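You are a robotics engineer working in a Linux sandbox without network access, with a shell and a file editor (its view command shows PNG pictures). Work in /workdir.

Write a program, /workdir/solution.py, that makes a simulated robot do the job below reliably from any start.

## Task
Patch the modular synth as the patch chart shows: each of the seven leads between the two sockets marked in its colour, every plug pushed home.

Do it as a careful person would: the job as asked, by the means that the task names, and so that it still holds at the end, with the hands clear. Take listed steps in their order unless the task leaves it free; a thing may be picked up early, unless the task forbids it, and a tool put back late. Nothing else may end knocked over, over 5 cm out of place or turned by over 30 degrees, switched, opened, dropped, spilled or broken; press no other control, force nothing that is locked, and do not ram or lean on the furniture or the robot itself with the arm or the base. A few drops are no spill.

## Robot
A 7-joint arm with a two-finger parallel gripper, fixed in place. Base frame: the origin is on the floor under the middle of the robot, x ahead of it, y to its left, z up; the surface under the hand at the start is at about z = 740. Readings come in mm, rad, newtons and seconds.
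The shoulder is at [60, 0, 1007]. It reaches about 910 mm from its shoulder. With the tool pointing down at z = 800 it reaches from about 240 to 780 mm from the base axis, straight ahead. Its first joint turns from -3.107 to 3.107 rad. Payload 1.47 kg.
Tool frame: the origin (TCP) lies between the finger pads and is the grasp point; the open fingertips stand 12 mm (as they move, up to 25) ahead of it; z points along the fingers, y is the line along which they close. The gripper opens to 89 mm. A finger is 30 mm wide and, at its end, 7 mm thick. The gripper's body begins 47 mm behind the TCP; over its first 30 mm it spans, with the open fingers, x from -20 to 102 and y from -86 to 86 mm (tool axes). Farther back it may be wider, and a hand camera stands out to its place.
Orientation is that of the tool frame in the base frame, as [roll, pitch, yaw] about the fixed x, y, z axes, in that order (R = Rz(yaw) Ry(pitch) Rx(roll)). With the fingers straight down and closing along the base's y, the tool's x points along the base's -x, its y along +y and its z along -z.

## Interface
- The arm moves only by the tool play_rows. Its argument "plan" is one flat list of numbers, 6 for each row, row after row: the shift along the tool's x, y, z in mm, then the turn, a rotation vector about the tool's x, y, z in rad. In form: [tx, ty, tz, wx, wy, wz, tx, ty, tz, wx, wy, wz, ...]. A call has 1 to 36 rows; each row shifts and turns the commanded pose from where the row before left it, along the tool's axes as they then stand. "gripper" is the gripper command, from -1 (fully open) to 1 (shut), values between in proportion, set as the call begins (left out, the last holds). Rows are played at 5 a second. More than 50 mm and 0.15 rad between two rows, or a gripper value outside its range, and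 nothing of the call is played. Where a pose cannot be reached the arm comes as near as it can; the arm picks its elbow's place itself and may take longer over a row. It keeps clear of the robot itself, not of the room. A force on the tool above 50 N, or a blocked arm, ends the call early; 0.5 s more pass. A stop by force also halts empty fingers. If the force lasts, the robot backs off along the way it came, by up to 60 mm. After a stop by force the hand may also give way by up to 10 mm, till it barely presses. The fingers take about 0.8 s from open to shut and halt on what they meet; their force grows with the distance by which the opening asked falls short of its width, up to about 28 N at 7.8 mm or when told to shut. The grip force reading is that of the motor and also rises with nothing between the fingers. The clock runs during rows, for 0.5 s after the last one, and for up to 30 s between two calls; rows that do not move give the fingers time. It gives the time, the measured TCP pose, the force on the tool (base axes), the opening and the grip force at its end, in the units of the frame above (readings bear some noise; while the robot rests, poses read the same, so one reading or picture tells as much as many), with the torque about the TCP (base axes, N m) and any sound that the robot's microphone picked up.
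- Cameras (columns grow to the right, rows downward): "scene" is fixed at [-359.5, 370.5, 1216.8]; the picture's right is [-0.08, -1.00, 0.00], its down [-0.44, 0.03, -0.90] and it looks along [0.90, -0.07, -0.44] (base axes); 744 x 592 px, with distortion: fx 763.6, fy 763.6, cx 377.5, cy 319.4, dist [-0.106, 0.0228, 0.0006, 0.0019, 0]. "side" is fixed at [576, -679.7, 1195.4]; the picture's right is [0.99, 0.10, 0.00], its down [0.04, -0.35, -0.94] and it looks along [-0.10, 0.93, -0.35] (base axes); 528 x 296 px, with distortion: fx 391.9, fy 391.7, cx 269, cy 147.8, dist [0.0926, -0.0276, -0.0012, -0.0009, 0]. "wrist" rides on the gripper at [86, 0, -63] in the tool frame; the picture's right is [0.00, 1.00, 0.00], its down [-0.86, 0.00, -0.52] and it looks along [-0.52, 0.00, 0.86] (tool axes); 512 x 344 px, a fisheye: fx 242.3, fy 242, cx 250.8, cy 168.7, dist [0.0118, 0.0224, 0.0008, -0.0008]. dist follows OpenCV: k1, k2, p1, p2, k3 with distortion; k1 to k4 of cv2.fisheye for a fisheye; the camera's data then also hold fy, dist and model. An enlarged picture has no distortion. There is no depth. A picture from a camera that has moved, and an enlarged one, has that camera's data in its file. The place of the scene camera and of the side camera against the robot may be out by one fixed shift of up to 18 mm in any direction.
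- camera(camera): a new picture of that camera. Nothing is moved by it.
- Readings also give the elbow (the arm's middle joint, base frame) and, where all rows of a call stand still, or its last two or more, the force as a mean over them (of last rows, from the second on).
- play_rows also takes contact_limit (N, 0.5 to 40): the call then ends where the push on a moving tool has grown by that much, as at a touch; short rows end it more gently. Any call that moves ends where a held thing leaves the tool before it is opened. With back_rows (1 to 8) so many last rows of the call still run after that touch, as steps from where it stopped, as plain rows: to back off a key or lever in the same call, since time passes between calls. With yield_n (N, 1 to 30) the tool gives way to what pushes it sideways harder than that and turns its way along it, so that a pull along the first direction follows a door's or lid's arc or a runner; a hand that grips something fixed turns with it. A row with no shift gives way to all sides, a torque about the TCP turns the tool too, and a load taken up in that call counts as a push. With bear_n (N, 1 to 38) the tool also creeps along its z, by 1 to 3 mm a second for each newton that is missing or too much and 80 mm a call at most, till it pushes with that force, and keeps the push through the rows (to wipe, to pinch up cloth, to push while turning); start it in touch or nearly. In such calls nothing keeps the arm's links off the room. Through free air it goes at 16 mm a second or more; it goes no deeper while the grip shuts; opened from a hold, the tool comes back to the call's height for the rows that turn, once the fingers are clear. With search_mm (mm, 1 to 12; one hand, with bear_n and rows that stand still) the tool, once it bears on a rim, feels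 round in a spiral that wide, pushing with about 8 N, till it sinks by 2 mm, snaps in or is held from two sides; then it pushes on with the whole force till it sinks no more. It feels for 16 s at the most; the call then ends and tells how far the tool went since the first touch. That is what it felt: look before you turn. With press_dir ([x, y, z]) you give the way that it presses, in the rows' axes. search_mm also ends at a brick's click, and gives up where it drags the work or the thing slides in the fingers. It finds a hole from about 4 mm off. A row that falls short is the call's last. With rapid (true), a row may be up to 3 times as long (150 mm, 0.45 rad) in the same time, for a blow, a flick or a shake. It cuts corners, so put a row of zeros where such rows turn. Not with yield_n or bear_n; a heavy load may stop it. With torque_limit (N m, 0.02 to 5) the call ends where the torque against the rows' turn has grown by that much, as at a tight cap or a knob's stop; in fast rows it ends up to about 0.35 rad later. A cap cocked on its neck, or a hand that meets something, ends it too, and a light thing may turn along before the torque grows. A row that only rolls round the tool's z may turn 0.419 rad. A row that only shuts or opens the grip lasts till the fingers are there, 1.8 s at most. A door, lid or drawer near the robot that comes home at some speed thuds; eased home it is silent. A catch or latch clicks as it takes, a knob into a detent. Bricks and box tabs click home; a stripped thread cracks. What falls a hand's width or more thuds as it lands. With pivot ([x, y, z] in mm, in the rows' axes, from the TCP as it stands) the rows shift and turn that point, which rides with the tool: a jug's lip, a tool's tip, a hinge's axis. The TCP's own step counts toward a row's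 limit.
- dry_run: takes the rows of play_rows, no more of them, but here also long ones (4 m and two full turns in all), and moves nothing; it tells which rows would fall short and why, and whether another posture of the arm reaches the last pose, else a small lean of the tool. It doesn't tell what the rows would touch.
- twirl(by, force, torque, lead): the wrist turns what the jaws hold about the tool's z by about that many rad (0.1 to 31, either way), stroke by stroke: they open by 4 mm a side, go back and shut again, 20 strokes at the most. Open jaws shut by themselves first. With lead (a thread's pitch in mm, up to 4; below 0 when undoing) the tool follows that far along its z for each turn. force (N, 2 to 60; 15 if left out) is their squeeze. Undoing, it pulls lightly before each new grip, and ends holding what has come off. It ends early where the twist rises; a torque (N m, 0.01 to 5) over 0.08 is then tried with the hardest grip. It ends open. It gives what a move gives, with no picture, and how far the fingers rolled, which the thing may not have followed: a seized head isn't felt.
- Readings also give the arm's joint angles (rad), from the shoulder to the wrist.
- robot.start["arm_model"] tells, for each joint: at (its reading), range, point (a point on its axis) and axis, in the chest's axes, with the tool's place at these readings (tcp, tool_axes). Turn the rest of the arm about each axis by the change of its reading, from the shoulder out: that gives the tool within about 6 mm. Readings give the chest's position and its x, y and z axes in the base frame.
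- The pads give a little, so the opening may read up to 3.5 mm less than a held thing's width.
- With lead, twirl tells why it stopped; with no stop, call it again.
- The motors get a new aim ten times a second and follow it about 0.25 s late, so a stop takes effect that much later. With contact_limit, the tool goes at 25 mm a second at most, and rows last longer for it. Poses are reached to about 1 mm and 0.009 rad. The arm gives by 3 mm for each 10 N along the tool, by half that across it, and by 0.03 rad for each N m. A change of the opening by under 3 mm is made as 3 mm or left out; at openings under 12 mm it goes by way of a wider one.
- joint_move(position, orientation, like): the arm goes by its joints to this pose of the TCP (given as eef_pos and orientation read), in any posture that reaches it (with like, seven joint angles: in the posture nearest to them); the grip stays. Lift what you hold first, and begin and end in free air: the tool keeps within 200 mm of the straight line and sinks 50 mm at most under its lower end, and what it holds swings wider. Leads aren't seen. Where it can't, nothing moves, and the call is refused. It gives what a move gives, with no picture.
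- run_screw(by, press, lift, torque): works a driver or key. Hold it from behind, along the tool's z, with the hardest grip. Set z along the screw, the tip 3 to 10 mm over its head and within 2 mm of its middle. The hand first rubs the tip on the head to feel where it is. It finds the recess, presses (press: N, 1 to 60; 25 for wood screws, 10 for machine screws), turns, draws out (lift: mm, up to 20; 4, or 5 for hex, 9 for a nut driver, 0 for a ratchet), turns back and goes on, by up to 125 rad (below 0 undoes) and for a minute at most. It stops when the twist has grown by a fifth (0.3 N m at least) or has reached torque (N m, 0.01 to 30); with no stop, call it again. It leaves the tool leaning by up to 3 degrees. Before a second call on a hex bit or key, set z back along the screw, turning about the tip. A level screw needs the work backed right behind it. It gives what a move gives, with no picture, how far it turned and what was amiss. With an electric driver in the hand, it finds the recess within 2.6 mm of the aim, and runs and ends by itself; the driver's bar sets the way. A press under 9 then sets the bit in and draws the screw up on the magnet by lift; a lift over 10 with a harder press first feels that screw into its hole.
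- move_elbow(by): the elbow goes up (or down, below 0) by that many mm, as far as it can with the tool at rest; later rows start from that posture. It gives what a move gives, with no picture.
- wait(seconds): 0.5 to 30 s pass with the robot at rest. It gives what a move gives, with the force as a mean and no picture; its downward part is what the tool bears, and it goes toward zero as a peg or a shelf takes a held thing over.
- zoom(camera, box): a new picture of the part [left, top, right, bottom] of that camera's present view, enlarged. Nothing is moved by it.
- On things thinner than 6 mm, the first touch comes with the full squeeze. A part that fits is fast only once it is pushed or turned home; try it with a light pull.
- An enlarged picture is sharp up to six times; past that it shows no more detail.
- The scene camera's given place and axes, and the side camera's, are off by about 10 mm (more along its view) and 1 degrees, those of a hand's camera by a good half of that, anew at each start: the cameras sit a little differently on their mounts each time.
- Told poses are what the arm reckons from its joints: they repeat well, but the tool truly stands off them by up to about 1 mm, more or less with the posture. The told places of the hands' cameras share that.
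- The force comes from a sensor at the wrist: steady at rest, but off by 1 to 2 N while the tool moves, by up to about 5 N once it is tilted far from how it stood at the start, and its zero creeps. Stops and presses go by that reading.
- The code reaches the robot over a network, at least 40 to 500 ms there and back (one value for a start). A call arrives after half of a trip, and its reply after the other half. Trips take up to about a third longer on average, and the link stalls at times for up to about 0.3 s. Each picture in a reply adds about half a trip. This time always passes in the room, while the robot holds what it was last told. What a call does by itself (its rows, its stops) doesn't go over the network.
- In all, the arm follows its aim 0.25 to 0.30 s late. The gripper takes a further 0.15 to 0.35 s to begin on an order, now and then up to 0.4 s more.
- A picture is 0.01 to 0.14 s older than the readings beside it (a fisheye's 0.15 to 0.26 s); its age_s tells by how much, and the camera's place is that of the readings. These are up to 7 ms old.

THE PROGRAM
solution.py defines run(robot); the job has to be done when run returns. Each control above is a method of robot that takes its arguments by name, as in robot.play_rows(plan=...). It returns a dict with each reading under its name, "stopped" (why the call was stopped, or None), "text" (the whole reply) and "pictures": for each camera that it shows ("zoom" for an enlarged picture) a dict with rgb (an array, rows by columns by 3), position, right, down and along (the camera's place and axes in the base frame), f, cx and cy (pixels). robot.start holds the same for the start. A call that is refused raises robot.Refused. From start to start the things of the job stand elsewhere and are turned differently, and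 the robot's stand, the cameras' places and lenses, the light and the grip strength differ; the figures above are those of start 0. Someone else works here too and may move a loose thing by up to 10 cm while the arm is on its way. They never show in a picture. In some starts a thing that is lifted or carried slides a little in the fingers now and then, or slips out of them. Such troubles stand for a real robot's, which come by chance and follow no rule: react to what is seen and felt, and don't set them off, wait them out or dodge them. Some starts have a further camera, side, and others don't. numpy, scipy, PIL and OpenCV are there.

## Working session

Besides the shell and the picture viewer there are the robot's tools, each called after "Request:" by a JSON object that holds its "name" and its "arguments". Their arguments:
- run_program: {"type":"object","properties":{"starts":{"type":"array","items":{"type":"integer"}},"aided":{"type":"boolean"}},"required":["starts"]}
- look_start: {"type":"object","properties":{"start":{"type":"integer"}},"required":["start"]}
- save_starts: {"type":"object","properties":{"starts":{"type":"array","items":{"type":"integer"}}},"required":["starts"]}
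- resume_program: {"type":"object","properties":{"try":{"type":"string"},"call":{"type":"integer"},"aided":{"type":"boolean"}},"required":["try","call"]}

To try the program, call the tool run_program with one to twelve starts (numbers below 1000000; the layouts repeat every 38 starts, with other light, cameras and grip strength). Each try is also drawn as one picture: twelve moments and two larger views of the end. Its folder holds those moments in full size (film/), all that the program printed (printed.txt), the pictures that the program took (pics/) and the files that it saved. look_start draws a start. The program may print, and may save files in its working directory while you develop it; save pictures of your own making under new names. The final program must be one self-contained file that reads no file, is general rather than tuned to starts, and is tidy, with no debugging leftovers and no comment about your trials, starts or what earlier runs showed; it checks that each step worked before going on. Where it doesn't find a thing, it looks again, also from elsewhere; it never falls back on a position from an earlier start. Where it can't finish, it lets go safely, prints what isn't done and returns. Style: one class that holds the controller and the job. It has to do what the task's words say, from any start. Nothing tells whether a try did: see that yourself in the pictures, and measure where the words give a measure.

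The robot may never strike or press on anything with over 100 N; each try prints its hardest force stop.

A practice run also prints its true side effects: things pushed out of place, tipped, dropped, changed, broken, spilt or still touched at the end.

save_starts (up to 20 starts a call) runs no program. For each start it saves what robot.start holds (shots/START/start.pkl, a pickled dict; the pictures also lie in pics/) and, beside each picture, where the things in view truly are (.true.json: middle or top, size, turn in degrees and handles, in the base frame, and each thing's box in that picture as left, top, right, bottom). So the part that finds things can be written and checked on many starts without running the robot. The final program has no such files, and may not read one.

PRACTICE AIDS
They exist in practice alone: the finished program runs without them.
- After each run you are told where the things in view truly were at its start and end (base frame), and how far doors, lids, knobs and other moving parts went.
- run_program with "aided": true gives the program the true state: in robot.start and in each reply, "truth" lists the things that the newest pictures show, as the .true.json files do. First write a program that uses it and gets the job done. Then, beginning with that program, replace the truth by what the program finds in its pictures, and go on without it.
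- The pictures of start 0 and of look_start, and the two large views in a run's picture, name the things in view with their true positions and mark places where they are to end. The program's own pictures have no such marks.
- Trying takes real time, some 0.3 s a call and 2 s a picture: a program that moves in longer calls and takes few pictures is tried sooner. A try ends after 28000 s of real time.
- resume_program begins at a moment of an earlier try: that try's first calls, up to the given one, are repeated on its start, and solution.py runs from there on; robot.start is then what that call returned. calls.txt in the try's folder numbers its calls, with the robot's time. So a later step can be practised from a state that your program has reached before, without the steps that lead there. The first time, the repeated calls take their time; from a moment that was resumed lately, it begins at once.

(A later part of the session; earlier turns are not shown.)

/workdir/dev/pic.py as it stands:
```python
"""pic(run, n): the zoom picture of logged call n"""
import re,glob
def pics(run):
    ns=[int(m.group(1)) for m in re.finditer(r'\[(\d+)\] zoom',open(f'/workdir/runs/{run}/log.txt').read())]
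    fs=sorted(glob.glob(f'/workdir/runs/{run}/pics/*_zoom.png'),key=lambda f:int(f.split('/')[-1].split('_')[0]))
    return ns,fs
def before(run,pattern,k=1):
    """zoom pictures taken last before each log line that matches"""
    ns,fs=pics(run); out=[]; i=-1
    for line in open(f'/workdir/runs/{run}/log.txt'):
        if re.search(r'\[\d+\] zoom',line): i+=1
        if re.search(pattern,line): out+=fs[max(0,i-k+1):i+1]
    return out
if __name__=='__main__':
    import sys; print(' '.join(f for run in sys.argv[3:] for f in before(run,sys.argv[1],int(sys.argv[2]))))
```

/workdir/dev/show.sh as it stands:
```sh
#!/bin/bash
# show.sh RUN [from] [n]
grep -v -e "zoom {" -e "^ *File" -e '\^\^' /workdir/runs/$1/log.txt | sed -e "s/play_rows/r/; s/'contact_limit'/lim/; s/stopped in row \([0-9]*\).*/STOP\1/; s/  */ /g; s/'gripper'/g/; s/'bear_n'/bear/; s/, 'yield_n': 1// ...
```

```bash
cd /workdir; Q=1 dev/show.sh 028_start0 1 400 | awk '/CK .* prepared/{f=1} f' | cut -c1-170 | head -230; ls runs/028_start0/*.jpg
```

```text
CK 34 prepared
> plug_in purple
> take purple
> locate purple
> plugs_near purple [774.9 85.82 745.5 ]
 [35 t=61.6] joint_move 0 p=[672.4 73.8 932.3] F=[-0.9 0.7 -1.6] w=22.1 q=[0.1 0.2 0.0 2.0 -0.0 0.4 0.3] 
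 [36 t=62.7] r 1 p=[672.3 74.0 932.9] F=[-0.7 0.5 -1.8] w=22.1 q=[0.1 0.2 0.0 2.0 -0.0 0.4 0.3] 
 [38 t=66.7] joint_move 0 p=[684.0 68.8 916.7] F=[-0.5 0.8 -1.6] w=22.1 q=[0.1 0.3 0.0 2.0 -0.0 0.3 -1.9] 
 [39 t=67.7] r 1 p=[684.0 69.0 916.7] F=[-0.7 0.9 -1.7] w=22.1 q=[0.1 0.3 0.0 2.0 -0.0 0.3 -1.9] 
< fit_plug [Plug([730.74 74.66 744.46],[-0.49 0.87 -0.01]),1.00]
< fit_plug [Plug([730.33 74.9 745.35],[-0.49 0.87 0. ]),1.00]
< fit_plug [Plug([770.12 96.1 743.52],[-0.5 0.87 0. ]),1.00]
< fit_plug [Plug([768.8 96.46 745.51],[-0.5 0.87 0.01]),1.00]
< plugs_near [[Plug([730.33 74.9 745.35],[-0.49 0.87 0. ]),[V,V]],[Plug([768.8 96.46 745.51],[-0.5 0.87 0.01]),[V,V]]]
< locate [[Plug([730.33 74.9 745.35],[-0.49 0.87 0. ]),[V,V]],[Plug([768.8 96.46 745.51],[-0.5 0.87 0.01]),[V,V]]]
> best_grip purple [[Plug([730.33 74.9 745.35],[-0.49 0.87 0. ]),[V,V]],[Plug([768.8 96.46 745.51],[-0.5 0.87 0.01]),[V,V]]]
< best_grip [Plug([730.33 74.9 745.35],[-0.49 0.87 0. ]),Grip(89,-1,27,0)]
> grasp purple Plug([730.33 74.9 745.35],[-0.49 0.87 0. ]) Grip(89,-1,27,0)
 [41 t=73.5] joint_move 0 p=[737.3 62.8 821.3] F=[0.0 -0.2 -0.1] w=22.1 q=[0.1 0.9 -0.0 1.1 0.0 1.1 1.1] 
 [42 t=74.5] r 1 p=[737.2 62.9 821.5] F=[0.1 -0.3 0.0] w=22.1 q=[0.1 0.9 -0.0 1.1 0.0 1.1 1.1] 
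< fit_plug [Plug([729.86 74.94 745.94],[-0.49 0.87 0. ]),1.00]
 [44 t=76.5] r 3 p=[734.9 62.6 783.5] F=[0.0 -0.1 0.0] w=22.1 q=[0.1 1.0 -0.0 1.1 0.0 1.1 1.1] 
 [45 t=77.5] r 1 p=[735.1 64.0 771.6] F=[0.1 -0.1 0.0] w=22.1 q=[0.1 1.0 -0.0 1.1 0.0 1.0 1.1] 
 [46 t=80.2] r 8 {lim: 3.0} p=[735.3 64.0 765.8] F=[-0.2 -0.4 0.7] w=22.1 q=[0.1 1.0 -0.0 1.1 0.0 1.0 1.1] STOP8
 [47 t=81.2] r 1 p=[735.4 64.0 765.8] F=[-0.1 -0.3 0.3] w=22.1 q=[0.1 1.0 -0.0 1.1 0.0 1.0 1.1] 
> close_on purple Plug([-12.09 -0. 20.9 ],[-1. -0. 0.02]) Grip(89,-1,27,0)
 [48 t=83.1] r 2 {g: 1.0} p=[735.1 64.1 766.8] F=[-0.1 0.0 0.2] w=9.9 q=[0.1 1.0 -0.0 1.1 0.0 1.0 1.1] 
 [50 t=84.8] r 2 p=[734.5 64.0 821.3] F=[0.1 -0.2 -0.5] w=9.9 q=[0.1 0.9 -0.0 1.1 0.0 1.1 1.1] 
> lay_down purple
> handy_spot purple
< handy_spot Plug([616.33 -6.08 745.68],[ 0.87 -0.5 0. ])
> lay_out [412.81 111.42 745.68] [605.94 -0.08 745.68] [[-0.87 0.5 0.02]
 [ 0.5 0.87 -0.01]
 [-0.02 0. -1. ]]
> hoist
 [51 t=86.7] joint_move 0 p=[616.7 53.8 1105.5] F=[0.1 -0.3 -0.2] w=9.9 q=[0.1 0.3 -0.1 1.2 0.0 1.6 1.1] 
 [52 t=88.7] joint_move 0 p=[603.5 -34.7 1106.0] F=[-0.1 -0.3 -0.5] w=9.9 q=[-0.1 0.3 -0.0 1.3 0.0 1.6 1.0] 
 [53 t=94.2] joint_move 0 p=[411.5 111.5 1105.7] F=[0.0 0.0 -0.5] w=10.4 q=[0.3 -0.4 -0.0 2.0 -0.0 1.5 -2.3] 
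 [54 t=95.6] joint_move 0 p=[431.6 99.8 995.4] F=[-0.2 0.2 -0.2] w=9.9 q=[0.3 -0.3 -0.0 2.3 -0.0 1.2 -2.3] 
 [55 t=97.2] joint_move 0 p=[508.1 55.3 920.8] F=[-0.1 -0.2 -0.6] w=9.9 q=[0.2 -0.0 -0.0 2.2 -0.0 0.9 -2.5] 
 [57 t=99.5] joint_move 0 p=[605.4 -0.6 791.8] F=[0.0 -0.2 -0.2] w=9.9 q=[-0.2 0.5 0.3 1.9 -0.2 0.7 -2.5] 
 [58 t=100.5] r 1 p=[604.1 -0.2 772.6] F=[-0.2 -0.4 0.3] w=9.9 q=[-0.2 0.5 0.3 2.0 -0.2 0.7 -2.5] 
 [59 t=102.7] r 6 {lim: 3.0} p=[604.4 0.3 766.8] F=[-0.4 -0.2 0.2] w=9.9 q=[-0.2 0.5 0.3 1.9 -0.2 0.7 -2.5] STOP6
> release
 [60 t=104.7] r 3 {g: 0.51} p=[604.5 0.3 766.8] F=[-0.1 -0.1 -0.3] w=22.1 q=[-0.2 0.5 0.3 1.9 -0.2 0.7 -2.5] 
 [61 t=106.1] r 3 p=[603.9 0.1 836.8] F=[-0.4 0.0 -0.4] w=22.1 q=[-0.3 0.4 0.3 1.9 -0.2 0.8 -2.5] 
> locate purple
> plugs_near purple [605.94 -0.08 745.68]
 [62 t=107.7] joint_move 0 p=[605.2 -0.8 959.7] F=[-0.4 -0.4 -0.4] w=22.1 q=[-0.0 0.3 0.0 1.7 -0.0 1.1 -2.1] 
 [63 t=108.7] r 1 p=[605.3 -0.9 959.5] F=[-0.1 -0.1 -0.4] w=22.1 q=[-0.0 0.3 0.0 1.7 -0.0 1.1 -2.1] 
 [65 t=111.5] joint_move 0 p=[641.8 -5.5 936.6] F=[0.3 -0.7 0.4] w=22.1 q=[-0.0 0.6 0.0 1.3 -0.0 1.5 -1.1] 
 [66 t=112.6] r 1 p=[641.7 -5.8 936.4] F=[0.3 -0.7 0.5] w=22.1 q=[-0.0 0.6 0.0 1.3 -0.0 1.5 -1.1] 
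< fit_plug [Plug([613.62 -6.2 743.92],[ 0.78 -0.62 -0.11]),1.00]
< fit_plug [Plug([614.06 -5.87 745.25],[ 0.78 -0.61 -0.1 ]),1.00]
< plugs_near [[Plug([614.06 -5.87 745.25],[ 0.78 -0.61 -0.1 ]),[V,V]]]
< locate [[Plug([614.06 -5.87 745.25],[ 0.78 -0.61 -0.1 ]),[V,V]]]
> best_grip purple [[Plug([614.06 -5.87 745.25],[ 0.78 -0.61 -0.1 ]),[V,V]]]
< best_grip [Plug([614.06 -5.87 745.25],[ 0.78 -0.61 -0.1 ]),Grip(75,-1,28,0)]
> grasp purple Plug([614.06 -5.87 745.25],[ 0.78 -0.61 -0.1 ]) Grip(75,-1,28,0)
 [68 t=116.2] joint_move 0 p=[592.5 10.0 822.7] F=[-0.3 0.0 -0.4] w=22.1 q=[0.1 0.3 -0.0 2.1 -0.2 0.5 -2.2] 
 [69 t=117.2] r 1 p=[592.9 9.9 822.9] F=[-0.3 0.0 -0.5] w=22.1 q=[0.1 0.3 -0.0 2.1 -0.2 0.5 -2.2] 
< fit_plug [Plug([614.42 -5.72 746.07],[ 0.78 -0.62 -0.09]),0.89]
 [71 t=119.2] r 3 p=[599.9 5.5 785.0] F=[-0.2 0.2 -0.6] w=22.1 q=[0.1 0.4 -0.1 2.1 -0.3 0.5 -2.2] 
 [72 t=120.3] r 1 p=[600.1 5.7 775.7] F=[-0.1 0.1 -0.5] w=22.1 q=[0.1 0.4 -0.1 2.1 -0.3 0.4 -2.2] 
 [73 t=122.8] r 8 {lim: 3.0} p=[600.2 5.9 768.1] F=[-0.1 -0.1 0.0] w=22.1 q=[0.1 0.5 -0.1 2.1 -0.3 0.4 -2.2] STOP8
 [74 t=123.8] r 1 p=[599.9 5.8 769.2] F=[-0.2 -0.2 -0.5] w=22.1 q=[0.1 0.5 -0.1 2.1 -0.3 0.4 -2.2] 
> close_on purple Plug([-13.57 0. 26.35],[-0.95 0. 0.3 ]) Grip(75,-1,28,0)
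 [75 t=125.5] r 2 {g: 1.0} p=[599.9 5.8 769.1] F=[-0.3 -0.2 -0.3] w=9.9 q=[0.1 0.5 -0.1 2.1 -0.3 0.4 -2.2] 
> bring purple
> approach_to [1,0]
< approach_to [1.03,[-0.09 0.92 0.59 2.72 -0.47 -1.34 -0.62]]
 [77 t=127.2] r 2 p=[594.9 8.1 822.6] F=[-0.3 0.2 -0.9] w=9.9 q=[0.1 0.3 -0.0 2.1 -0.3 0.5 -2.2] 
> lay_out [348.13 108.7 793.18] [395.58 345.43 793.18] [[ 0.5 0.86 -0.13]
 [ 0.83 -0.52 -0.22]
 [-0.26 0. -0.97]]
> hoist
 [78 t=129.2] joint_move 0 p=[598.5 5.6 1054.9] F=[0.2 -0.3 -0.5] w=9.9 q=[0.0 0.2 0.0 1.5 -0.0 1.4 -2.4] 
 [79 t=130.4] joint_move 0 p=[599.0 4.9 1106.8] F=[-0.2 -0.4 -0.4] w=9.9 q=[-0.0 0.2 0.0 1.3 -0.0 1.6 -2.5] 
 [80 t=133.3] joint_move 0 p=[382.9 101.4 1106.0] F=[0.8 -0.7 0.2] w=10.4 q=[0.3 -0.3 0.0 1.9 -0.1 1.7 -0.8] 
 [81 t=134.7] joint_move 0 p=[352.2 115.4 1106.5] F=[0.6 -1.0 0.0] w=10.4 q=[0.4 -0.4 0.0 2.0 -0.1 1.7 -0.6] 
 [82 t=136.1] joint_move 0 p=[356.9 139.1 996.1] F=[0.3 -1.0 0.0] w=10.4 q=[0.4 -0.3 0.1 2.2 -0.1 1.4 -0.5] 
 [83 t=137.5] joint_move 0 p=[376.6 233.8 921.3] F=[0.4 -1.1 0.1] w=9.9 q=[0.6 -0.0 0.0 2.2 -0.1 1.2 -0.3] 
 [85 t=139.9] joint_move 0 p=[360.9 306.4 909.2] F=[0.5 -0.8 0.2] w=9.9 q=[0.7 0.1 0.1 2.0 -0.1 1.2 -0.2] 
 [86 t=143.8] joint_move 0 p=[374.7 317.7 897.3] F=[-0.3 1.1 -2.0] w=9.9 q=[0.4 -0.2 0.3 2.8 -0.4 -0.2 -0.1] 
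 [87 t=146.1] joint_move 0 p=[385.3 327.0 887.8] F=[0.0 1.3 -2.6] w=9.9 q=[0.2 0.5 0.3 2.8 -0.5 -1.3 -0.2] 
 [88 t=147.6] r 3 p=[385.3 326.8 849.9] F=[0.4 1.4 -3.0] w=9.9 q=[0.3 0.7 0.3 2.7 -0.5 -1.4 -0.3] 
< bring [[1,0],1.03]
> set_in purple [1,0] 1.03
> aim purple [1,0] 15
> socket_in V [1,0] 15
< socket_in [[395.27 344.94 793.18],[(1 0)]]
> check_held purple
< fit_plug [Plug([396.51 344.94 829.37],[ 0. 0. -1.]),0.19]
< check_held None held Plug([-13.57 0. 26.35],[-0.95 0. 0.3 ])
< aim [395.27 344.94 793.18] held Plug([-13.57 0. 26.35],[-0.95 0. 0.3 ])
 [92 t=150.6] r 3 p=[383.9 325.8 837.1] F=[0.6 1.0 -3.0] w=9.9 q=[0.3 0.7 0.3 2.7 -0.5 -1.4 -0.3] 
> aim purple [1,0] 5
> socket_in V [1,0] 5
< socket_in [[395.23 345.02 793.05],[(1 0) (1 1)]]
> check_held purple
< fit_plug [Plug([396.66 341.45 815.58],[-0.01 -0. -1. ]),0.12]
< check_held None held Plug([-13.57 0. 26.35],[-0.95 0. 0.3 ])
< aim [395.23 345.02 793.05] held Plug([-13.57 0. 26.35],[-0.95 0. 0.3 ])
 [95 t=153.1] r 3 p=[384.3 325.6 829.6] F=[0.6 1.2 -2.9] w=9.9 q=[0.3 0.8 0.3 2.7 -0.5 -1.5 -0.3] 
 [96 t=155.4] r 7 {lim: 3.0} p=[384.3 325.2 825.5] F=[0.4 1.3 -2.9] w=9.9 q=[0.3 0.8 0.3 2.7 -0.5 -1.5 -0.3] STOP7
 [97 t=159.0] r 13 {lim: 12} p=[383.7 325.5 818.7] F=[-1.4 0.8 -2.2] w=9.9 q=[0.3 0.8 0.3 2.7 -0.5 -1.5 -0.3] STOP13
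< set_in [395.23 345.02 793.05]
> push_home [395.23 345.02 793.05] 8.58
 [99 t=161.3] r 3 {g: 0.6} p=[385.0 326.0 818.5] F=[0.7 1.4 -3.2] w=17.9 q=[0.3 0.8 0.2 2.7 -0.5 -1.5 -0.3] 
 [100 t=162.7] r 3 p=[387.7 331.7 845.9] F=[0.7 1.3 -3.3] w=17.9 q=[0.3 0.7 0.3 2.7 -0.5 -1.4 -0.3] 
 [101 t=164.6] r 2 {g: 1.0} p=[387.9 331.8 845.8] F=[1.0 1.1 -3.3] w=6.7 q=[0.3 0.7 0.3 2.7 -0.5 -1.4 -0.3] 
 [102 t=166.6] r 6 {bear: 14 'yield_n': 6} p=[388.5 333.1 844.4] F=[1.0 1.5 13.9] w=6.7 q=[0.3 0.7 0.3 2.7 -0.5 -1.4 -0.3] 
 [103 t=168.6] r 6 {bear: 22 'yield_n': 6} p=[388.4 333.3 843.2] F=[0.0 0.4 21.4] w=6.7 q=[0.3 0.8 0.3 2.7 -0.5 -1.5 -0.3] 
 [104 t=170.7] r 6 {bear: 30 'yield_n': 6} p=[388.0 333.2 836.3] F=[-1.1 -1.9 29.9] w=7.2 q=[0.3 0.8 0.3 2.7 -0.5 -1.5 -0.3] snap 
 [105 t=171.7] r 1 p=[388.3 333.4 836.6] F=[0.3 2.1 12.5] w=7.2 q=[0.3 0.8 0.3 2.7 -0.5 -1.5 -0.3] 
 [106 t=174.0] r 3 {g: 0.6} p=[388.2 333.5 836.6] F=[0.9 1.5 -2.9] w=17.9 q=[0.3 0.8 0.3 2.7 -0.5 -1.5 -0.3] 
 [107 t=175.1] r 1 p=[373.3 307.2 846.5] F=[0.8 1.4 -3.1] w=17.9 q=[0.2 0.7 0.2 2.8 -0.5 -1.5 -0.3] 
< push_home True
> plug_in purple
> take purple
> locate purple
> plugs_near purple [348.13 108.7 740. ]
 [109 t=177.8] joint_move 0 p=[376.2 270.8 865.6] F=[0.4 1.4 -3.0] w=17.9 q=[0.2 0.3 0.2 3.0 -0.5 -1.1 0.2] 
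 [110 t=181.0] joint_move 0 p=[385.8 165.9 923.0] F=[0.4 0.0 -0.7] w=17.9 q=[0.3 -0.4 0.2 2.6 -0.1 0.8 1.8] 
 [111 t=182.9] joint_move 0 p=[389.2 120.6 948.4] F=[1.1 -0.7 0.2] w=17.9 q=[0.3 -0.2 0.1 2.3 0.0 1.3 2.5] 
 [112 t=184.5] r 4 {g: 0.51} p=[389.4 120.3 948.4] F=[0.8 -0.5 0.2] w=22.1 q=[0.3 -0.2 0.0 2.3 0.0 1.3 2.4] 
 [113 t=185.6] r 1 p=[389.4 120.3 948.4] F=[0.9 -0.6 0.4] w=22.1 q=[0.3 -0.2 0.1 2.3 0.0 1.3 2.4] 
 [115 t=189.6] joint_move 0 p=[378.9 120.2 931.3] F=[0.7 -0.6 0.4] w=22.1 q=[0.4 -0.2 -0.0 2.4 0.0 1.2 0.4] 
 [116 t=190.7] r 1 p=[379.0 120.2 931.4] F=[0.9 -0.6 0.5] w=22.1 q=[0.4 -0.2 -0.0 2.4 0.0 1.2 0.4] 
< fit_plug [Plug([362.32 217.18 747.91],[-0.25 -0.76 -0.6 ]),0.91]
< plugs_near [[Plug([362.32 217.18 747.91],[-0.25 -0.76 -0.6 ]),[V,V]]]
< locate [[Plug([362.32 217.18 747.91],[-0.25 -0.76 -0.6 ]),[V,V]]]
> best_grip purple [[Plug([362.32 217.18 747.91],[-0.25 -0.76 -0.6 ]),[V,V]]]
< best_grip [Plug([362.32 217.18 747.91],[-0.25 -0.76 -0.6 ]),Grip(75,-1,28,0)]
> grasp purple Plug([362.32 217.18 747.91],[-0.25 -0.76 -0.6 ]) Grip(75,-1,28,0)
 [118 t=194.7] joint_move 0 p=[355.7 196.2 828.9] F=[0.3 0.4 -1.0] w=22.1 q=[0.7 -0.2 -0.2 2.8 0.7 0.3 -1.4] 
 [119 t=195.8] r 1 p=[355.8 196.3 829.0] F=[0.5 0.5 -0.9] w=22.1 q=[0.7 -0.2 -0.2 2.8 0.7 0.3 -1.4] 
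< fit_plug [Plug([363.31 215.88 749.24],[-0.26 -0.8 -0.54]),0.95]
 [121 t=197.8] r 3 p=[361.9 210.1 793.2] F=[0.2 0.3 -1.0] w=22.1 q=[0.8 -0.1 -0.1 2.8 0.7 0.3 -1.3] 
 [122 t=198.8] r 1 p=[363.7 215.6 785.4] F=[0.2 0.5 -0.9] w=22.1 q=[0.8 -0.0 -0.1 2.7 0.8 0.2 -1.4] 
 [123 t=200.7] r 5 {lim: 3.0} p=[365.0 218.9 780.3] F=[-0.1 0.2 -0.8] w=22.1 q=[0.8 0.0 -0.1 2.7 0.9 0.2 -1.4] 
> close_on purple Plug([-13.26 0. 28.21],[-0.97 0. 0.26]) Grip(75,-1,28,0)
 [124 t=202.5] r 2 {g: 1.0} p=[365.0 218.9 780.3] F=[0.0 0.1 -0.9] w=10.4 q=[0.8 0.0 -0.1 2.7 0.9 0.2 -1.4] 
> bring purple
> approach_to [1,5]
< approach_to [0.85,[-0.2 0.86 0.27 2.49 -0.78 -1.29 -0.28]]
 [126 t=204.2] r 2 p=[362.4 211.2 834.1] F=[0.1 0.5 -1.1] w=10.4 q=[0.7 -0.2 -0.1 2.8 0.4 0.4 -1.1] 
 [127 t=205.4] r 2 p=[369.4 240.9 869.2] F=[0.4 0.5 -1.1] w=10.4 q=[0.7 -0.2 -0.1 2.7 0.4 0.5 -0.9] 
 [128 t=208.3] joint_move 0 p=[493.0 190.5 911.6] F=[0.7 -0.8 0.4] w=10.4 q=[0.5 0.3 -0.1 1.9 -0.1 1.3 -0.4] 
 [129 t=211.2] joint_move 0 p=[501.2 198.3 901.1] F=[-0.2 0.7 -1.9] w=10.4 q=[0.5 -0.1 -0.1 2.5 -0.4 0.3 -0.2] 
 [130] joint_move REFUSED it found no way there; nothing moved
 [131 t=214.4] r 6 p=[507.5 207.9 891.1] F=[0.3 1.7 -3.3] w=10.4 q=[2.2 -0.6 -2.0 2.7 -0.3 -0.7 -0.8] 
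 [132 t=219.5] joint_move 0 p=[511.8 210.8 886.9] F=[0.6 1.5 -3.8] w=10.4 q=[-0.1 0.6 0.1 2.6 -0.8 -1.3 -0.1] 
 [133 t=220.9] r 3 p=[511.8 211.3 849.1] F=[0.8 1.4 -3.7] w=10.4 q=[-0.1 0.7 0.1 2.5 -0.8 -1.3 -0.1] 
< bring [[1,5],0.85]
> set_in purple [1,5] 0.85
> aim purple [1,5] 15
> socket_in V [1,5] 15
< socket_in [[527.6 230.08 792.13],[(0 5) (1 5)]]
> check_held purple
< fit_plug [Plug([528.21 229.08 829.24],[ 0. -0. -1.]),0.31]
< check_held None held Plug([-13.26 0. 28.21],[-0.97 0. 0.26])
< aim [527.6 230.08 792.13] held Plug([-13.26 0. 28.21],[-0.97 0. 0.26])
 [137 t=223.8] r 3 p=[512.0 210.9 834.5] F=[0.8 1.5 -3.5] w=10.4 q=[-0.0 0.8 0.1 2.5 -0.8 -1.3 -0.2] 
> aim purple [1,5] 5
> socket_in V [1,5] 5
< socket_in [[527.41 229.64 792.67],[(1 4) (1 5) (1 6)]]
> check_held purple
< fit_plug [Plug([529.47 230.26 815.34],[ 0. -0. -1.]),0.19]
< check_held None held Plug([-13.26 0. 28.21],[-0.97 0. 0.26])
< aim [527.41 229.64 792.67] held Plug([-13.26 0. 28.21],[-0.97 0. 0.26])
 [140 t=226.3] r 3 p=[511.6 210.7 829.1] F=[0.8 1.5 -3.5] w=10.4 q=[-0.1 0.8 0.1 2.5 -0.8 -1.4 -0.2] 
 [141 t=228.7] r 7 {lim: 3.0} p=[511.5 210.6 825.2] F=[0.9 1.5 -3.2] w=10.4 q=[-0.1 0.8 0.1 2.5 -0.8 -1.4 -0.2] STOP7
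 [142 t=231.1] r 13 {lim: 12} p=[511.3 210.1 825.0] F=[0.7 1.4 -2.3] w=10.4 q=[-0.1 0.8 0.1 2.5 -0.8 -1.4 -0.2] STOP8
 [143 t=232.2] r 1 p=[511.0 210.1 828.8] F=[0.6 1.5 -3.8] w=10.4 q=[-0.1 0.8 0.1 2.5 -0.8 -1.4 -0.2] 
 [144 t=233.6] r 3 p=[512.1 211.2 829.0] F=[0.8 1.5 -3.7] w=10.4 q=[-0.0 0.8 0.1 2.5 -0.8 -1.4 -0.2] 
 [145 t=236.0] r 7 {lim: 3.0} p=[512.4 211.0 825.0] F=[0.7 1.3 -3.1] w=10.4 q=[-0.0 0.8 0.1 2.5 -0.8 -1.4 -0.2] STOP7
 [146 t=238.2] r 13 {lim: 12} p=[512.8 211.3 825.0] F=[1.0 1.6 -2.7] w=10.4 q=[-0.1 0.8 0.1 2.5 -0.8 -1.4 -0.2] STOP7
 [147 t=239.3] r 1 p=[512.4 211.2 829.1] F=[0.7 1.5 -3.9] w=10.4 q=[-0.1 0.8 0.1 2.5 -0.8 -1.3 -0.2] 
 [148 t=240.7] r 3 p=[510.4 209.5 828.8] F=[0.6 1.5 -3.9] w=10.4 q=[-0.1 0.8 0.1 2.5 -0.8 -1.4 -0.2] 
 [149 t=242.8] r 7 {lim: 3.0} p=[510.5 209.4 825.0] F=[0.8 1.4 -3.2] w=10.4 q=[-0.1 0.8 0.1 2.5 -0.8 -1.4 -0.2] STOP7
 [150 t=245.3] r 13 {lim: 12} p=[510.3 209.1 824.8] F=[0.9 1.6 -2.9] w=10.4 q=[-0.1 0.8 0.1 2.5 -0.8 -1.4 -0.2] STOP8
 [151 t=246.3] r 1 p=[510.2 209.1 828.8] F=[0.9 1.5 -4.0] w=10.4 q=[-0.1 0.8 0.1 2.5 -0.8 -1.4 -0.2] 
 [152 t=247.7] r 3 p=[512.2 210.8 829.5] F=[0.8 1.5 -3.6] w=10.4 q=[-0.1 0.8 0.1 2.5 -0.8 -1.3 -0.2] 
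 [153 t=249.2] r 3 p=[511.5 210.9 829.1] F=[0.8 1.6 -3.5] w=10.4 q=[-0.1 0.8 0.1 2.5 -0.8 -1.3 -0.2] 
 [154 t=250.6] r 3 p=[511.9 210.3 828.8] F=[0.7 1.4 -3.8] w=10.4 q=[-0.1 0.8 0.1 2.5 -0.8 -1.4 -0.2] 
 [155 t=252.8] r 7 {lim: 3.0} p=[511.8 210.2 825.0] F=[0.7 1.5 -3.0] w=10.4 q=[-0.1 0.8 0.1 2.5 -0.8 -1.4 -0.2] STOP7
 [156 t=255.3] r 13 {lim: 12} p=[511.5 210.0 824.9] F=[1.3 1.7 -2.5] w=10.4 q=[-0.1 0.8 0.1 2.5 -0.8 -1.4 -0.2] STOP8
 [157 t=256.3] r 1 p=[511.3 210.1 828.9] F=[0.7 1.3 -3.8] w=10.4 q=[-0.1 0.8 0.1 2.5 -0.8 -1.4 -0.2] 
 [158 t=257.7] r 3 p=[511.8 212.2 829.9] F=[0.8 1.2 -3.8] w=10.4 q=[-0.1 0.8 0.1 2.5 -0.8 -1.3 -0.2] 
 [159 t=259.2] r 3 p=[512.3 211.8 828.5] F=[0.9 1.6 -3.8] w=10.4 q=[-0.1 0.8 0.1 2.5 -0.8 -1.4 -0.2] 
 [160 t=260.6] r 3 p=[512.7 210.7 828.9] F=[0.7 1.4 -3.5] w=10.4 q=[-0.1 0.8 0.1 2.5 -0.8 -1.3 -0.2] 
 [161 t=263.0] r 7 {lim: 3.0} p=[512.1 210.7 825.0] F=[0.9 1.6 -2.9] w=10.4 q=[-0.1 0.8 0.1 2.5 -0.8 -1.3 -0.2] STOP7
 [162 t=265.4] r 13 {lim: 12} p=[512.0 210.9 825.0] F=[1.2 1.9 -2.6] w=10.4 q=[-0.1 0.8 0.1 2.5 -0.8 -1.3 -0.2] STOP8
 [163 t=266.4] r 1 p=[511.9 210.8 829.2] F=[1.1 1.4 -3.6] w=10.4 q=[-0.1 0.8 0.1 2.5 -0.8 -1.3 -0.2] 
 [164 t=267.9] r 3 p=[512.8 212.8 829.5] F=[0.9 1.4 -3.5] w=10.4 q=[-0.1 0.8 0.1 2.5 -0.8 -1.3 -0.2] 
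 [165 t=269.3] r 3 p=[513.0 212.7 828.3] F=[0.9 1.4 -3.5] w=10.4 q=[-0.1 0.8 0.1 2.5 -0.8 -1.3 -0.2] 
 [166 t=270.7] r 3 p=[513.0 211.8 829.3] F=[1.1 1.4 -3.6] w=10.4 q=[-0.1 0.8 0.1 2.5 -0.8 -1.3 -0.2] 
 [167 t=273.3] r 7 {lim: 3.0} p=[512.6 211.5 825.0] F=[0.9 1.4 -3.0] w=10.4 q=[-0.1 0.8 0.1 2.5 -0.8 -1.4 -0.2] STOP7
 [168 t=275.7] r 13 {lim: 12} p=[512.2 211.4 824.9] F=[0.9 1.4 -2.4] w=10.4 q=[-0.1 0.8 0.1 2.5 -0.8 -1.4 -0.2] STOP8
 [169 t=276.7] r 1 p=[512.4 211.5 828.9] F=[0.9 1.5 -3.5] w=10.4 q=[-0.1 0.8 0.1 2.5 -0.8 -1.4 -0.2] 
 [170 t=278.1] r 3 p=[510.2 208.4 829.1] F=[1.1 1.3 -3.4] w=10.4 q=[-0.1 0.8 0.1 2.5 -0.8 -1.4 -0.2] 
 [171 t=279.6] r 3 p=[509.2 208.9 829.0] F=[1.3 1.4 -3.3] w=10.4 q=[-0.1 0.8 0.1 2.5 -0.8 -1.3 -0.2] 
 [172 t=281.0] r 3 p=[510.1 207.7 829.0] F=[1.1 1.5 -3.5] w=10.4 q=[-0.1 0.8 0.1 2.5 -0.8 -1.4 -0.2] 
 [173 t=283.4] r 7 {lim: 3.0} p=[509.6 208.1 824.1] F=[1.0 1.6 -2.8] w=10.4 q=[-0.1 0.8 0.1 2.5 -0.8 -1.4 -0.2] STOP7
 [174 t=286.6] r 12 {lim: 12} p=[509.3 208.2 819.7] F=[1.3 2.1 -2.3] w=10.4 q=[-0.1 0.9 0.1 2.5 -0.8 -1.4 -0.2] STOP12
< set_in [527.41 229.64 792.67]
> push_home [527.41 229.64 792.67] 8.00
 [176 t=288.9] r 3 {g: 0.6} p=[509.1 207.3 819.9] F=[1.0 1.5 -3.3] w=17.9 q=[-0.1 0.9 0.1 2.5 -0.8 -1.4 -0.2] 
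 [177 t=290.3] r 3 p=[517.4 218.0 845.8] F=[1.1 1.3 -3.4] w=17.9 q=[-0.1 0.8 0.2 2.5 -0.8 -1.3 -0.2] 
 [178 t=291.7] r 3 p=[518.7 216.8 845.4] F=[1.0 1.5 -3.4] w=17.9 q=[-0.1 0.8 0.1 2.5 -0.8 -1.3 -0.1] 
 [179 t=293.1] r 3 p=[517.3 216.7 845.7] F=[1.0 1.4 -3.6] w=17.9 q=[-0.1 0.8 0.1 2.5 -0.8 -1.3 -0.2] 
 [180 t=295.0] r 2 {g: 1.0} p=[516.6 216.9 845.5] F=[0.9 1.4 -3.4] w=0.0 q=[-0.1 0.8 0.1 2.5 -0.8 -1.3 -0.2] 
 [181 t=297.0] r 6 {bear: 14 'yield_n': 6} p=[517.2 216.7 812.7] F=[-0.4 0.1 3.0] w=0.0 q=[-0.1 0.9 0.1 2.4 -0.8 -1.4 -0.2] 
 [182 t=298.0] r 1 p=[517.2 216.9 812.7] F=[-0.5 -0.5 1.5] w=0.0 q=[-0.1 0.9 0.1 2.4 -0.8 -1.4 -0.2] 
 [183 t=300.3] r 3 {g: 0.6} p=[517.2 216.7 813.0] F=[1.7 1.1 -2.2] w=17.9 q=[-0.1 0.9 0.1 2.4 -0.8 -1.4 -0.2] 
 [184 t=301.3] r 1 p=[497.6 195.6 826.1] F=[1.1 1.2 -3.5] w=17.9 q=[-0.1 0.8 0.1 2.5 -0.8 -1.4 -0.2] 
< push_home False
CK 185 purple
runs/028_start0/d_0049_grasp.jpg
runs/028_start0/d_0056_lay_out.jpg
runs/028_start0/d_0076_grasp.jpg
runs/028_start0/d_0084_lay_out.jpg
runs/028_start0/d_0089_bring.jpg
runs/028_start0/d_0098_set_in.jpg
runs/028_start0/d_0108_push_home.jpg
runs/028_start0/d_0125_grasp.jpg
runs/028_start0/d_0134_bring.jpg
runs/028_start0/d_0175_set_in.jpg
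runs/028_start0/d_0185_push_home.jpg
```

```bash
cd /workdir; python3 dev/montage.py dev/out/m.jpg 3 0.62 runs/028_start0/d_008[49]* runs/028_start0/d_0108* runs/028_start0/d_01[2-9]*; python3 dev/montage.py dev/out/m2.jpg 4 0.8 $(python3 dev/pic.py '< aim' 2 028_start0); cat dev/montage.py; python3 -c "
import cv2; print(cv2.imread('/workdir/dev/out/m.jpg').shape, cv2.imread('/workdir/dev/out/m2.jpg').shape)"
```

```text
import sys, cv2, numpy as np
def montage(ims, cols, scale=1.0):
    h=max(i.shape[0] for i in ims); w=max(i.shape[1] for i in ims)
    rows=(len(ims)+cols-1)//cols
    M=np.zeros((rows*h,cols*w,3),np.uint8)
    for k,i in enumerate(ims):
        r,c=divmod(k,cols); M[r*h:r*h+i.shape[0],c*w:c*w+i.shape[1]]=i
    if scale!=1: M=cv2.resize(M,None,fx=scale,fy=scale,interpolation=cv2.INTER_AREA if scale<1 else cv2.INTER_CUBIC)
    return M
if __name__=='__main__':
    out,cols,scale=sys.argv[1],int(sys.argv[2]),float(sys.argv[3])
    ims=[]
    for f in sys.argv[4:]:
        i=cv2.imread(f); cv2.putText(i,f[-32:],(3,14),0,0.45,(0,255,255),1); ims.append(i)
    cv2.imwrite(out,montage(ims,cols,scale))
(1097, 1384, 3) (819, 1638, 3)
```

View /workdir/dev/out/m.jpg

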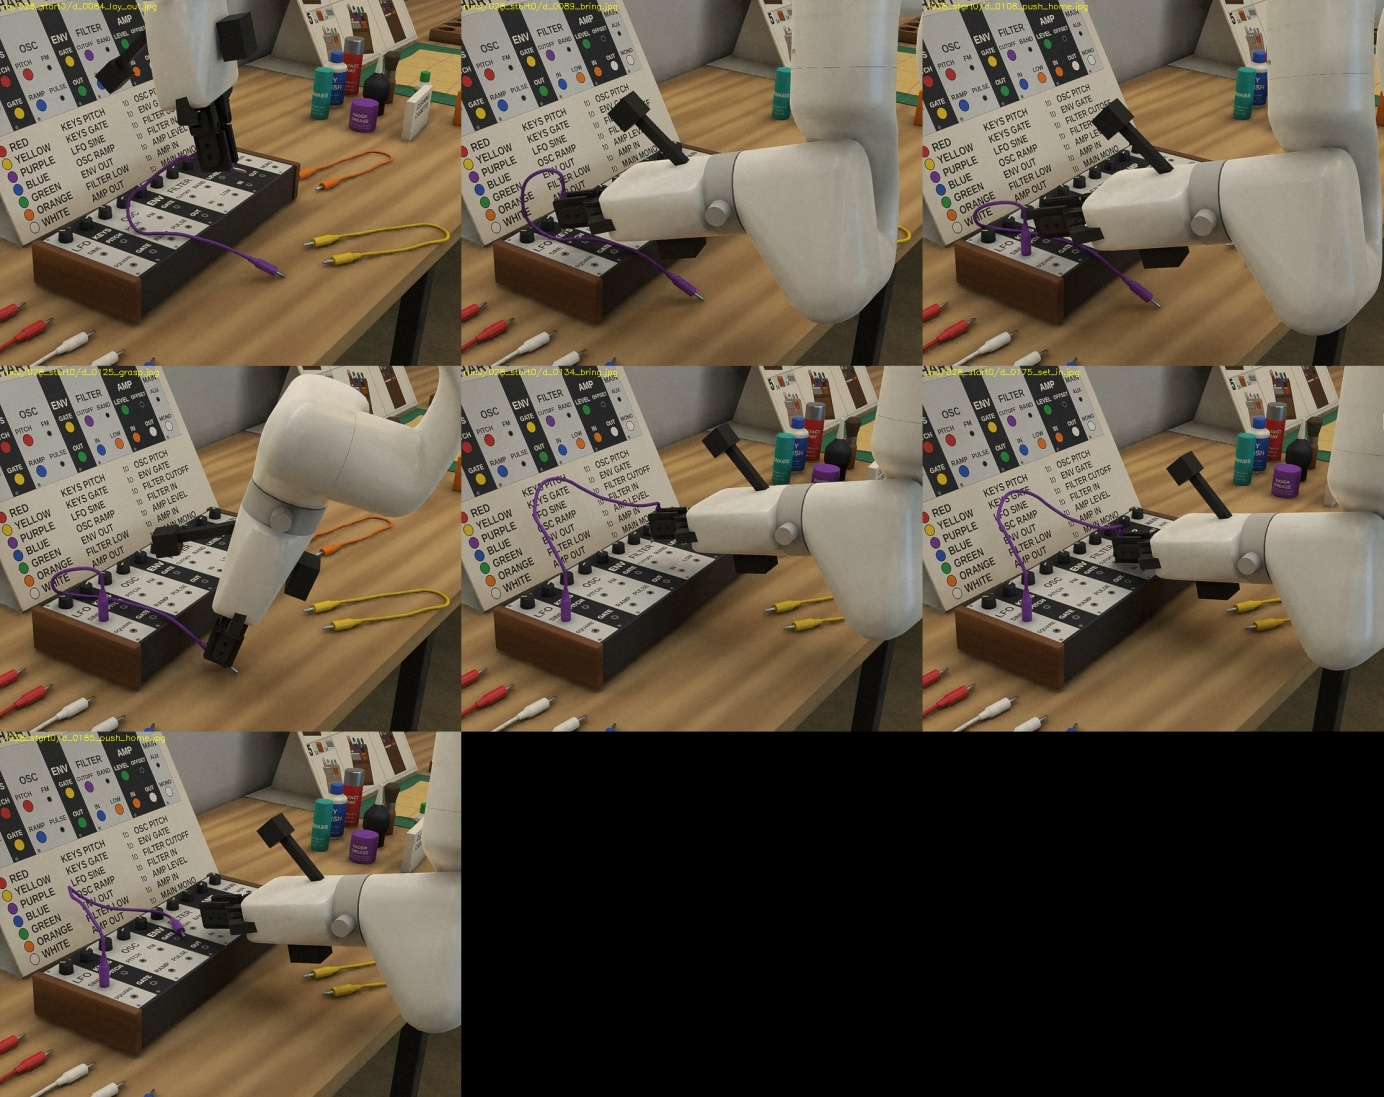

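View /workdir/dev/out/m2.jpg

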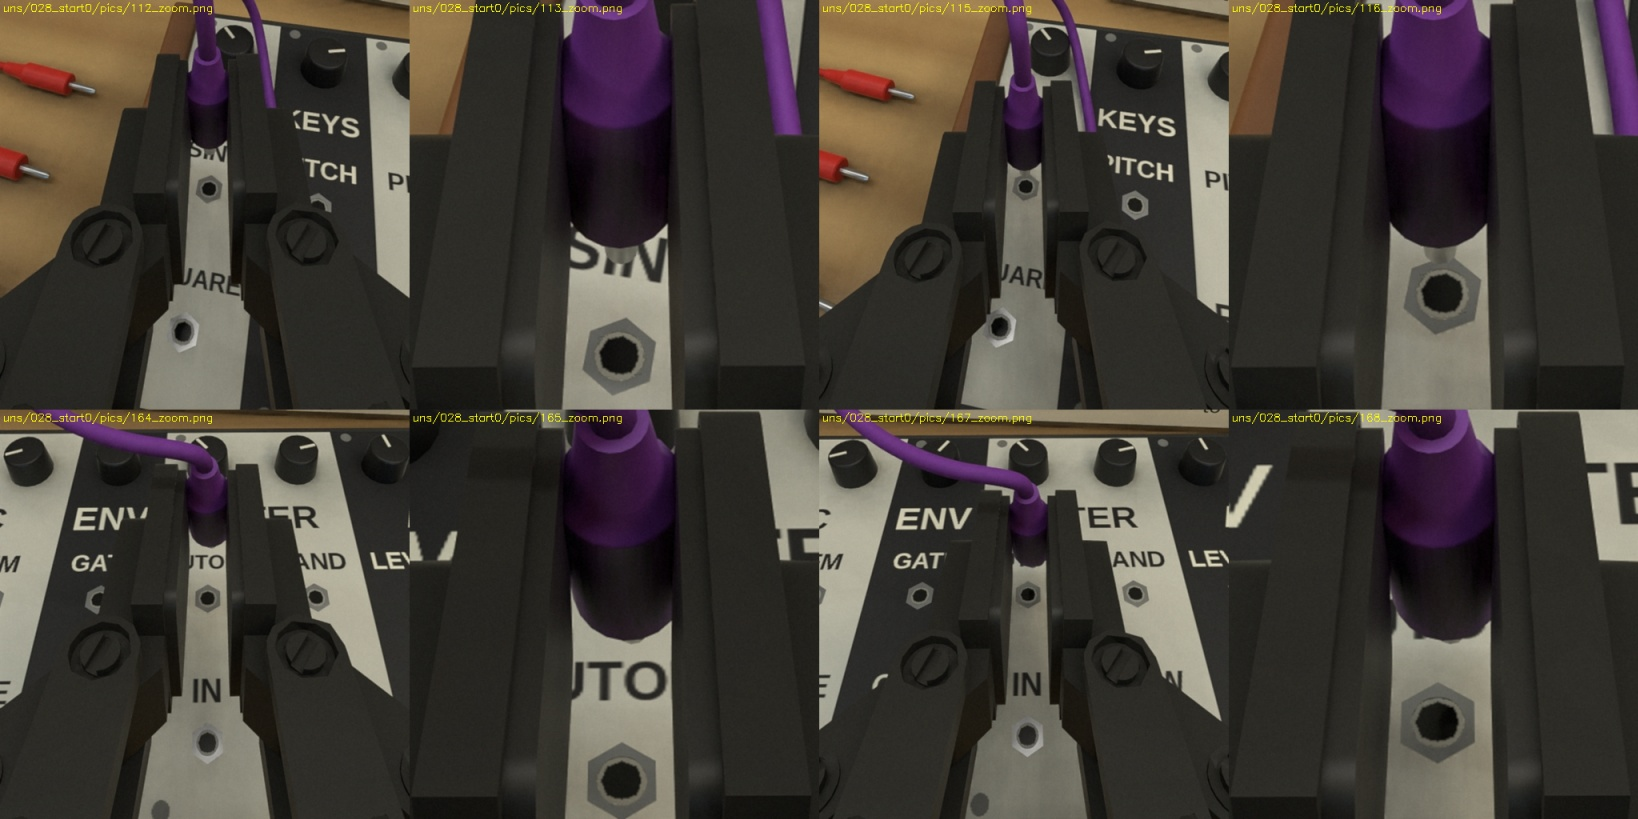

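```bash
cd /workdir; Q=1 dev/show.sh 028_start8 1 400 | awk '/CK .* prepared/{f=1} f' | grep -v -e "^< fit_plug" -e "^< locate" -e "^> best_grip" | cut -c1-150 | head -70
```

```text
CK 32 prepared
> plug_in purple
> take purple
> locate purple
> plugs_near purple [ 518.15 -482.31 745.5 ]
 [33 t=46.1] joint_move 0 p=[444.3 -411.7 932.2] F=[0.1 0.3 -1.2] w=22.0 q=[-0.8 0.1 -0.0 2.2 0.1 0.3 0.0] 
 [34 t=46.9] r 1 p=[444.1 -412.4 932.3] F=[0.1 0.4 -1.3] w=22.0 q=[-0.8 0.1 -0.0 2.2 0.1 0.3 0.0] 
 [36 t=49.3] joint_move 0 p=[515.0 -476.9 940.1] F=[0.1 0.4 -0.3] w=22.0 q=[-0.8 0.7 -0.0 1.1 0.0 1.3 0.1] 
 [37 t=50.1] r 1 p=[515.0 -476.8 940.0] F=[-0.1 0.4 -0.3] w=22.0 q=[-0.8 0.7 -0.0 1.1 0.0 1.3 0.1] 
< plugs_near [[Plug([ 565.13 -482.95 745.45],[ 0.36 0.93 -0.02]),[V,V]],[Plug([ 522.12 -469.79 745.34],[ 0.31 0.95 -0.06]),[V,V]]]
< best_grip [Plug([ 565.13 -482.95 745.45],[ 0.36 0.93 -0.02]),Grip(89,-1,27,0)]
> grasp purple Plug([ 565.13 -482.95 745.45],[ 0.36 0.93 -0.02]) Grip(89,-1,27,0)
 [39 t=53.9] joint_move 0 p=[562.2 -495.2 821.8] F=[-0.1 0.2 -0.1] w=22.0 q=[-0.8 1.1 -0.0 0.8 0.0 1.2 1.1] 
 [40 t=54.8] r 1 p=[562.0 -495.0 821.5] F=[-0.3 0.4 -0.2] w=22.0 q=[-0.8 1.1 -0.0 0.8 0.0 1.2 1.1] 
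 [42 t=56.1] r 3 p=[562.1 -494.6 782.2] F=[-0.2 0.2 -0.2] w=22.0 q=[-0.8 1.1 -0.0 0.9 0.1 1.2 1.1] 
 [43 t=57.0] r 1 p=[561.0 -495.2 773.2] F=[-0.1 0.4 -0.1] w=22.0 q=[-0.8 1.1 -0.0 0.9 0.1 1.1 1.1] 
 [44 t=58.8] r 8 {lim: 3.0} p=[561.1 -495.1 769.2] F=[-0.2 0.3 0.3] w=22.0 q=[-0.8 1.1 -0.0 0.9 0.1 1.1 1.1] STOP6
 [45 t=59.6] r 1 p=[561.1 -495.1 769.2] F=[-0.3 0.1 0.2] w=22.0 q=[-0.8 1.1 -0.0 0.9 0.1 1.1 1.1] 
> close_on purple Plug([-12.09 0. 20.27],[-1. 0. 0.02]) Grip(89,-1,27,0)
 [46 t=61.0] r 2 {g: 1.0} p=[561.2 -495.1 769.3] F=[0.0 0.0 0.0] w=9.9 q=[-0.8 1.1 -0.0 0.9 0.1 1.1 1.1] 
 [48 t=62.2] r 2 p=[560.6 -495.0 823.9] F=[-0.2 0.3 -0.9] w=9.9 q=[-0.8 1.0 -0.0 0.9 0.1 1.2 1.1] 
> lay_down purple
> handy_spot purple
< handy_spot Plug([ 322.07 -212.53 745.8 ],[-0. -1. 0.])
> lay_out [322.07 22.47 745.8 ] [ 322.07 -200.53 745.8 ] [[ 0. 1. -0. ]
 [ 1. -0. -0.02]
 [-0.02 0. -1. ]]
> hoist
 [49 t=65.5] joint_move 0 p=[465.9 -410.6 1105.0] F=[-0.2 0.4 -0.3] w=9.9 q=[-0.8 0.4 -0.0 1.1 0.0 1.6 1.1] 
 [50 t=66.7] joint_move 0 p=[343.2 -432.7 1105.0] F=[0.1 0.5 -0.3] w=9.9 q=[-0.9 0.2 -0.1 1.5 0.0 1.5 0.9] 
 [51 t=69.0] joint_move 0 p=[332.1 -176.9 1104.8] F=[-0.4 0.3 0.0] w=10.5 q=[-0.4 -0.4 -0.1 2.0 -0.1 1.7 -0.4] 
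 [52 t=71.0] joint_move 0 p=[322.3 22.7 1104.8] F=[0.1 0.2 -0.2] w=10.5 q=[0.1 -0.7 -0.0 2.3 -0.0 1.6 -1.5] 
 [53 t=72.3] joint_move 0 p=[322.1 -0.2 995.0] F=[-0.1 0.3 -0.5] w=9.9 q=[0.0 -0.8 -0.0 2.6 -0.0 1.3 -1.5] 
 [54 t=73.5] joint_move 0 p=[322.1 -89.0 919.6] F=[-0.5 0.2 -0.5] w=9.9 q=[-0.3 -0.6 0.0 2.7 -0.0 1.0 -1.9] 
 [56 t=75.1] joint_move 0 p=[322.5 -200.6 791.2] F=[0.1 0.0 0.1] w=9.9 q=[-0.6 -0.1 -0.0 2.8 -0.0 0.5 -2.2] 
 [57 t=75.9] r 1 p=[322.6 -200.4 773.3] F=[-0.1 0.2 -0.2] w=9.9 q=[-0.6 -0.0 -0.0 2.8 -0.0 0.4 -2.2] 
 [58 t=77.6] r 6 {lim: 3.0} p=[322.8 -200.8 769.0] F=[0.0 -0.2 0.1] w=9.9 q=[-0.6 -0.0 -0.0 2.8 -0.0 0.4 -2.2] STOP5
> release
 [59 t=79.2] r 3 {g: 0.51} p=[322.8 -200.8 769.0] F=[0.0 0.1 -0.3] w=22.0 q=[-0.6 -0.0 -0.0 2.8 -0.0 0.4 -2.2] 
 [60 t=80.4] r 3 p=[322.2 -200.3 839.3] F=[-0.3 0.1 0.0] w=22.0 q=[-0.6 -0.3 -0.0 2.7 -0.0 0.7 -2.2] 
> locate purple
> plugs_near purple [ 322.07 -200.53 745.8 ]
 [61 t=82.0] joint_move 0 p=[358.7 -224.3 954.8] F=[-0.5 0.1 0.4] w=22.0 q=[-0.6 -0.1 -0.0 2.2 -0.0 1.3 -2.2] 
 [62 t=82.8] r 1 p=[358.7 -224.3 954.9] F=[-0.7 0.3 0.1] w=22.0 q=[-0.6 -0.1 -0.0 2.2 -0.0 1.3 -2.2] 
 [64 t=86.8] joint_move 0 p=[318.9 -194.4 939.8] F=[-0.1 0.4 0.0] w=22.0 q=[-0.7 -0.5 0.0 2.6 0.0 1.0 0.4] 
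 [65 t=87.6] r 1 p=[319.0 -194.5 939.9] F=[-0.2 0.4 -0.1] w=22.0 q=[-0.7 -0.5 0.0 2.6 0.0 1.0 0.4] 
< plugs_near [[Plug([ 322.18 -211.99 745.33],[ 0.13 -0.99 -0.07]),[V,V]]]
< best_grip [Plug([ 322.18 -211.99 745.33],[ 0.13 -0.99 -0.07]),Grip(75,-1,28,-8)]
> grasp purple Plug([ 322.18 -211.99 745.33],[ 0.13 -0.99 -0.07]) Grip(75,-1,28,-8)
 [67 t=91.7] joint_move 0 p=[329.8 -182.1 823.5] F=[-0.8 0.3 -0.1] w=22.0 q=[-0.5 -0.2 0.0 2.8 -0.4 0.6 -1.8] 
 [68 t=92.5] r 1 p=[330.0 -182.2 823.9] F=[-1.0 0.1 -0.3] w=22.0 q=[-0.5 -0.2 0.0 2.8 -0.4 0.6 -1.8] 
 [70 t=94.0] r 3 p=[324.2 -193.2 787.5] F=[-0.8 0.1 -0.2] w=22.0 q=[-0.6 -0.1 0.0 2.8 -0.6 0.5 -1.8] 
 [71 t=94.8] r 1 p=[325.0 -193.7 776.0] F=[-0.9 0.4 -0.1] w=22.0 q=[-0.6 -0.0 0.0 2.8 -0.6 0.5 -1.7] 
 [72 t=96.9] r 8 {lim: 3.0} p=[325.9 -193.2 770.2] F=[-0.8 0.5 -0.1] w=22.0 q=[-0.6 -0.0 0.0 2.7 -0.6 0.4 -1.7] STOP8
 [73 t=97.7] r 1 p=[325.4 -194.2 771.3] F=[-0.8 0.5 -0.3] w=22.0 q=[-0.6 -0.0 0.0 2.7 -0.6 0.4 -1.7] 
> close_on purple Plug([-13.02 0.11 28.96],[-0.95 0.01 0.3 ]) Grip(75,-1,28,-8)
 [74 t=99.3] r 2 {g: 1.0} p=[325.8 -193.4 771.1] F=[-0.7 0.2 -0.4] w=10.5 q=[-0.6 -0.0 0.0 2.7 -0.6 0.4 -1.7] 
> bring purple
> approach_to [1,0]
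< approach_to [0.35,[-1. 0.84 0.35 2.78 -0.9 -1.29 -0.53]]
 [76 t=100.7] r 2 p=[328.5 -188.2 824.8] F=[-0.9 0.2 -0.4] w=10.5 q=[-0.5 -0.2 0.0 2.7 -0.4 0.6 -1.9] 
> lay_out [ 281.69 -145.26 793.3 ] [490.51 -24.08 793.3 ] [[ 0.91 0.35 -0.24]
 [ 0.34 -0.94 -0.09]
 [-0.26 0. -0.97]]
> hoist
 [77 t=102.3] joint_move 0 p=[326.7 -192.1 1021.8] F=[-0.9 0.5 -0.3] w=10.5 q=[-0.5 -0.5 -0.0 2.3 -0.1 1.3 -2.2] 
 [78 t=103.3] joint_move 0 p=[325.9 -193.8 1110.4] F=[0.1 0.4 -0.4] w=10.5 q=[-0.6 -0.5 -0.0 2.1 -0.0 1.5 -2.3] 
 [79 t=105.9] joint_move 0 p=[290.0 -141.4 1109.0] F=[-0.9 0.3 -0.3] w=10.5 q=[-0.4 -0.5 0.0 2.1 -0.2 1.8 -0.8] 
 [80 t=107.1] joint_move 0 p=[310.8 -129.2 999.1] F=[-1.2 0.2 -0.2] w=10.5 q=[-0.4 -0.5 0.1 2.4 -0.1 1.4 -0.7] 
 [81 t=108.3] joint_move 0 p=[394.2 -80.8 923.8] F=[-1.2 0.4 -0.1] w=10.5 q=[-0.2 -0.2 0.0 2.3 -0.1 1.2 -0.4] 
```

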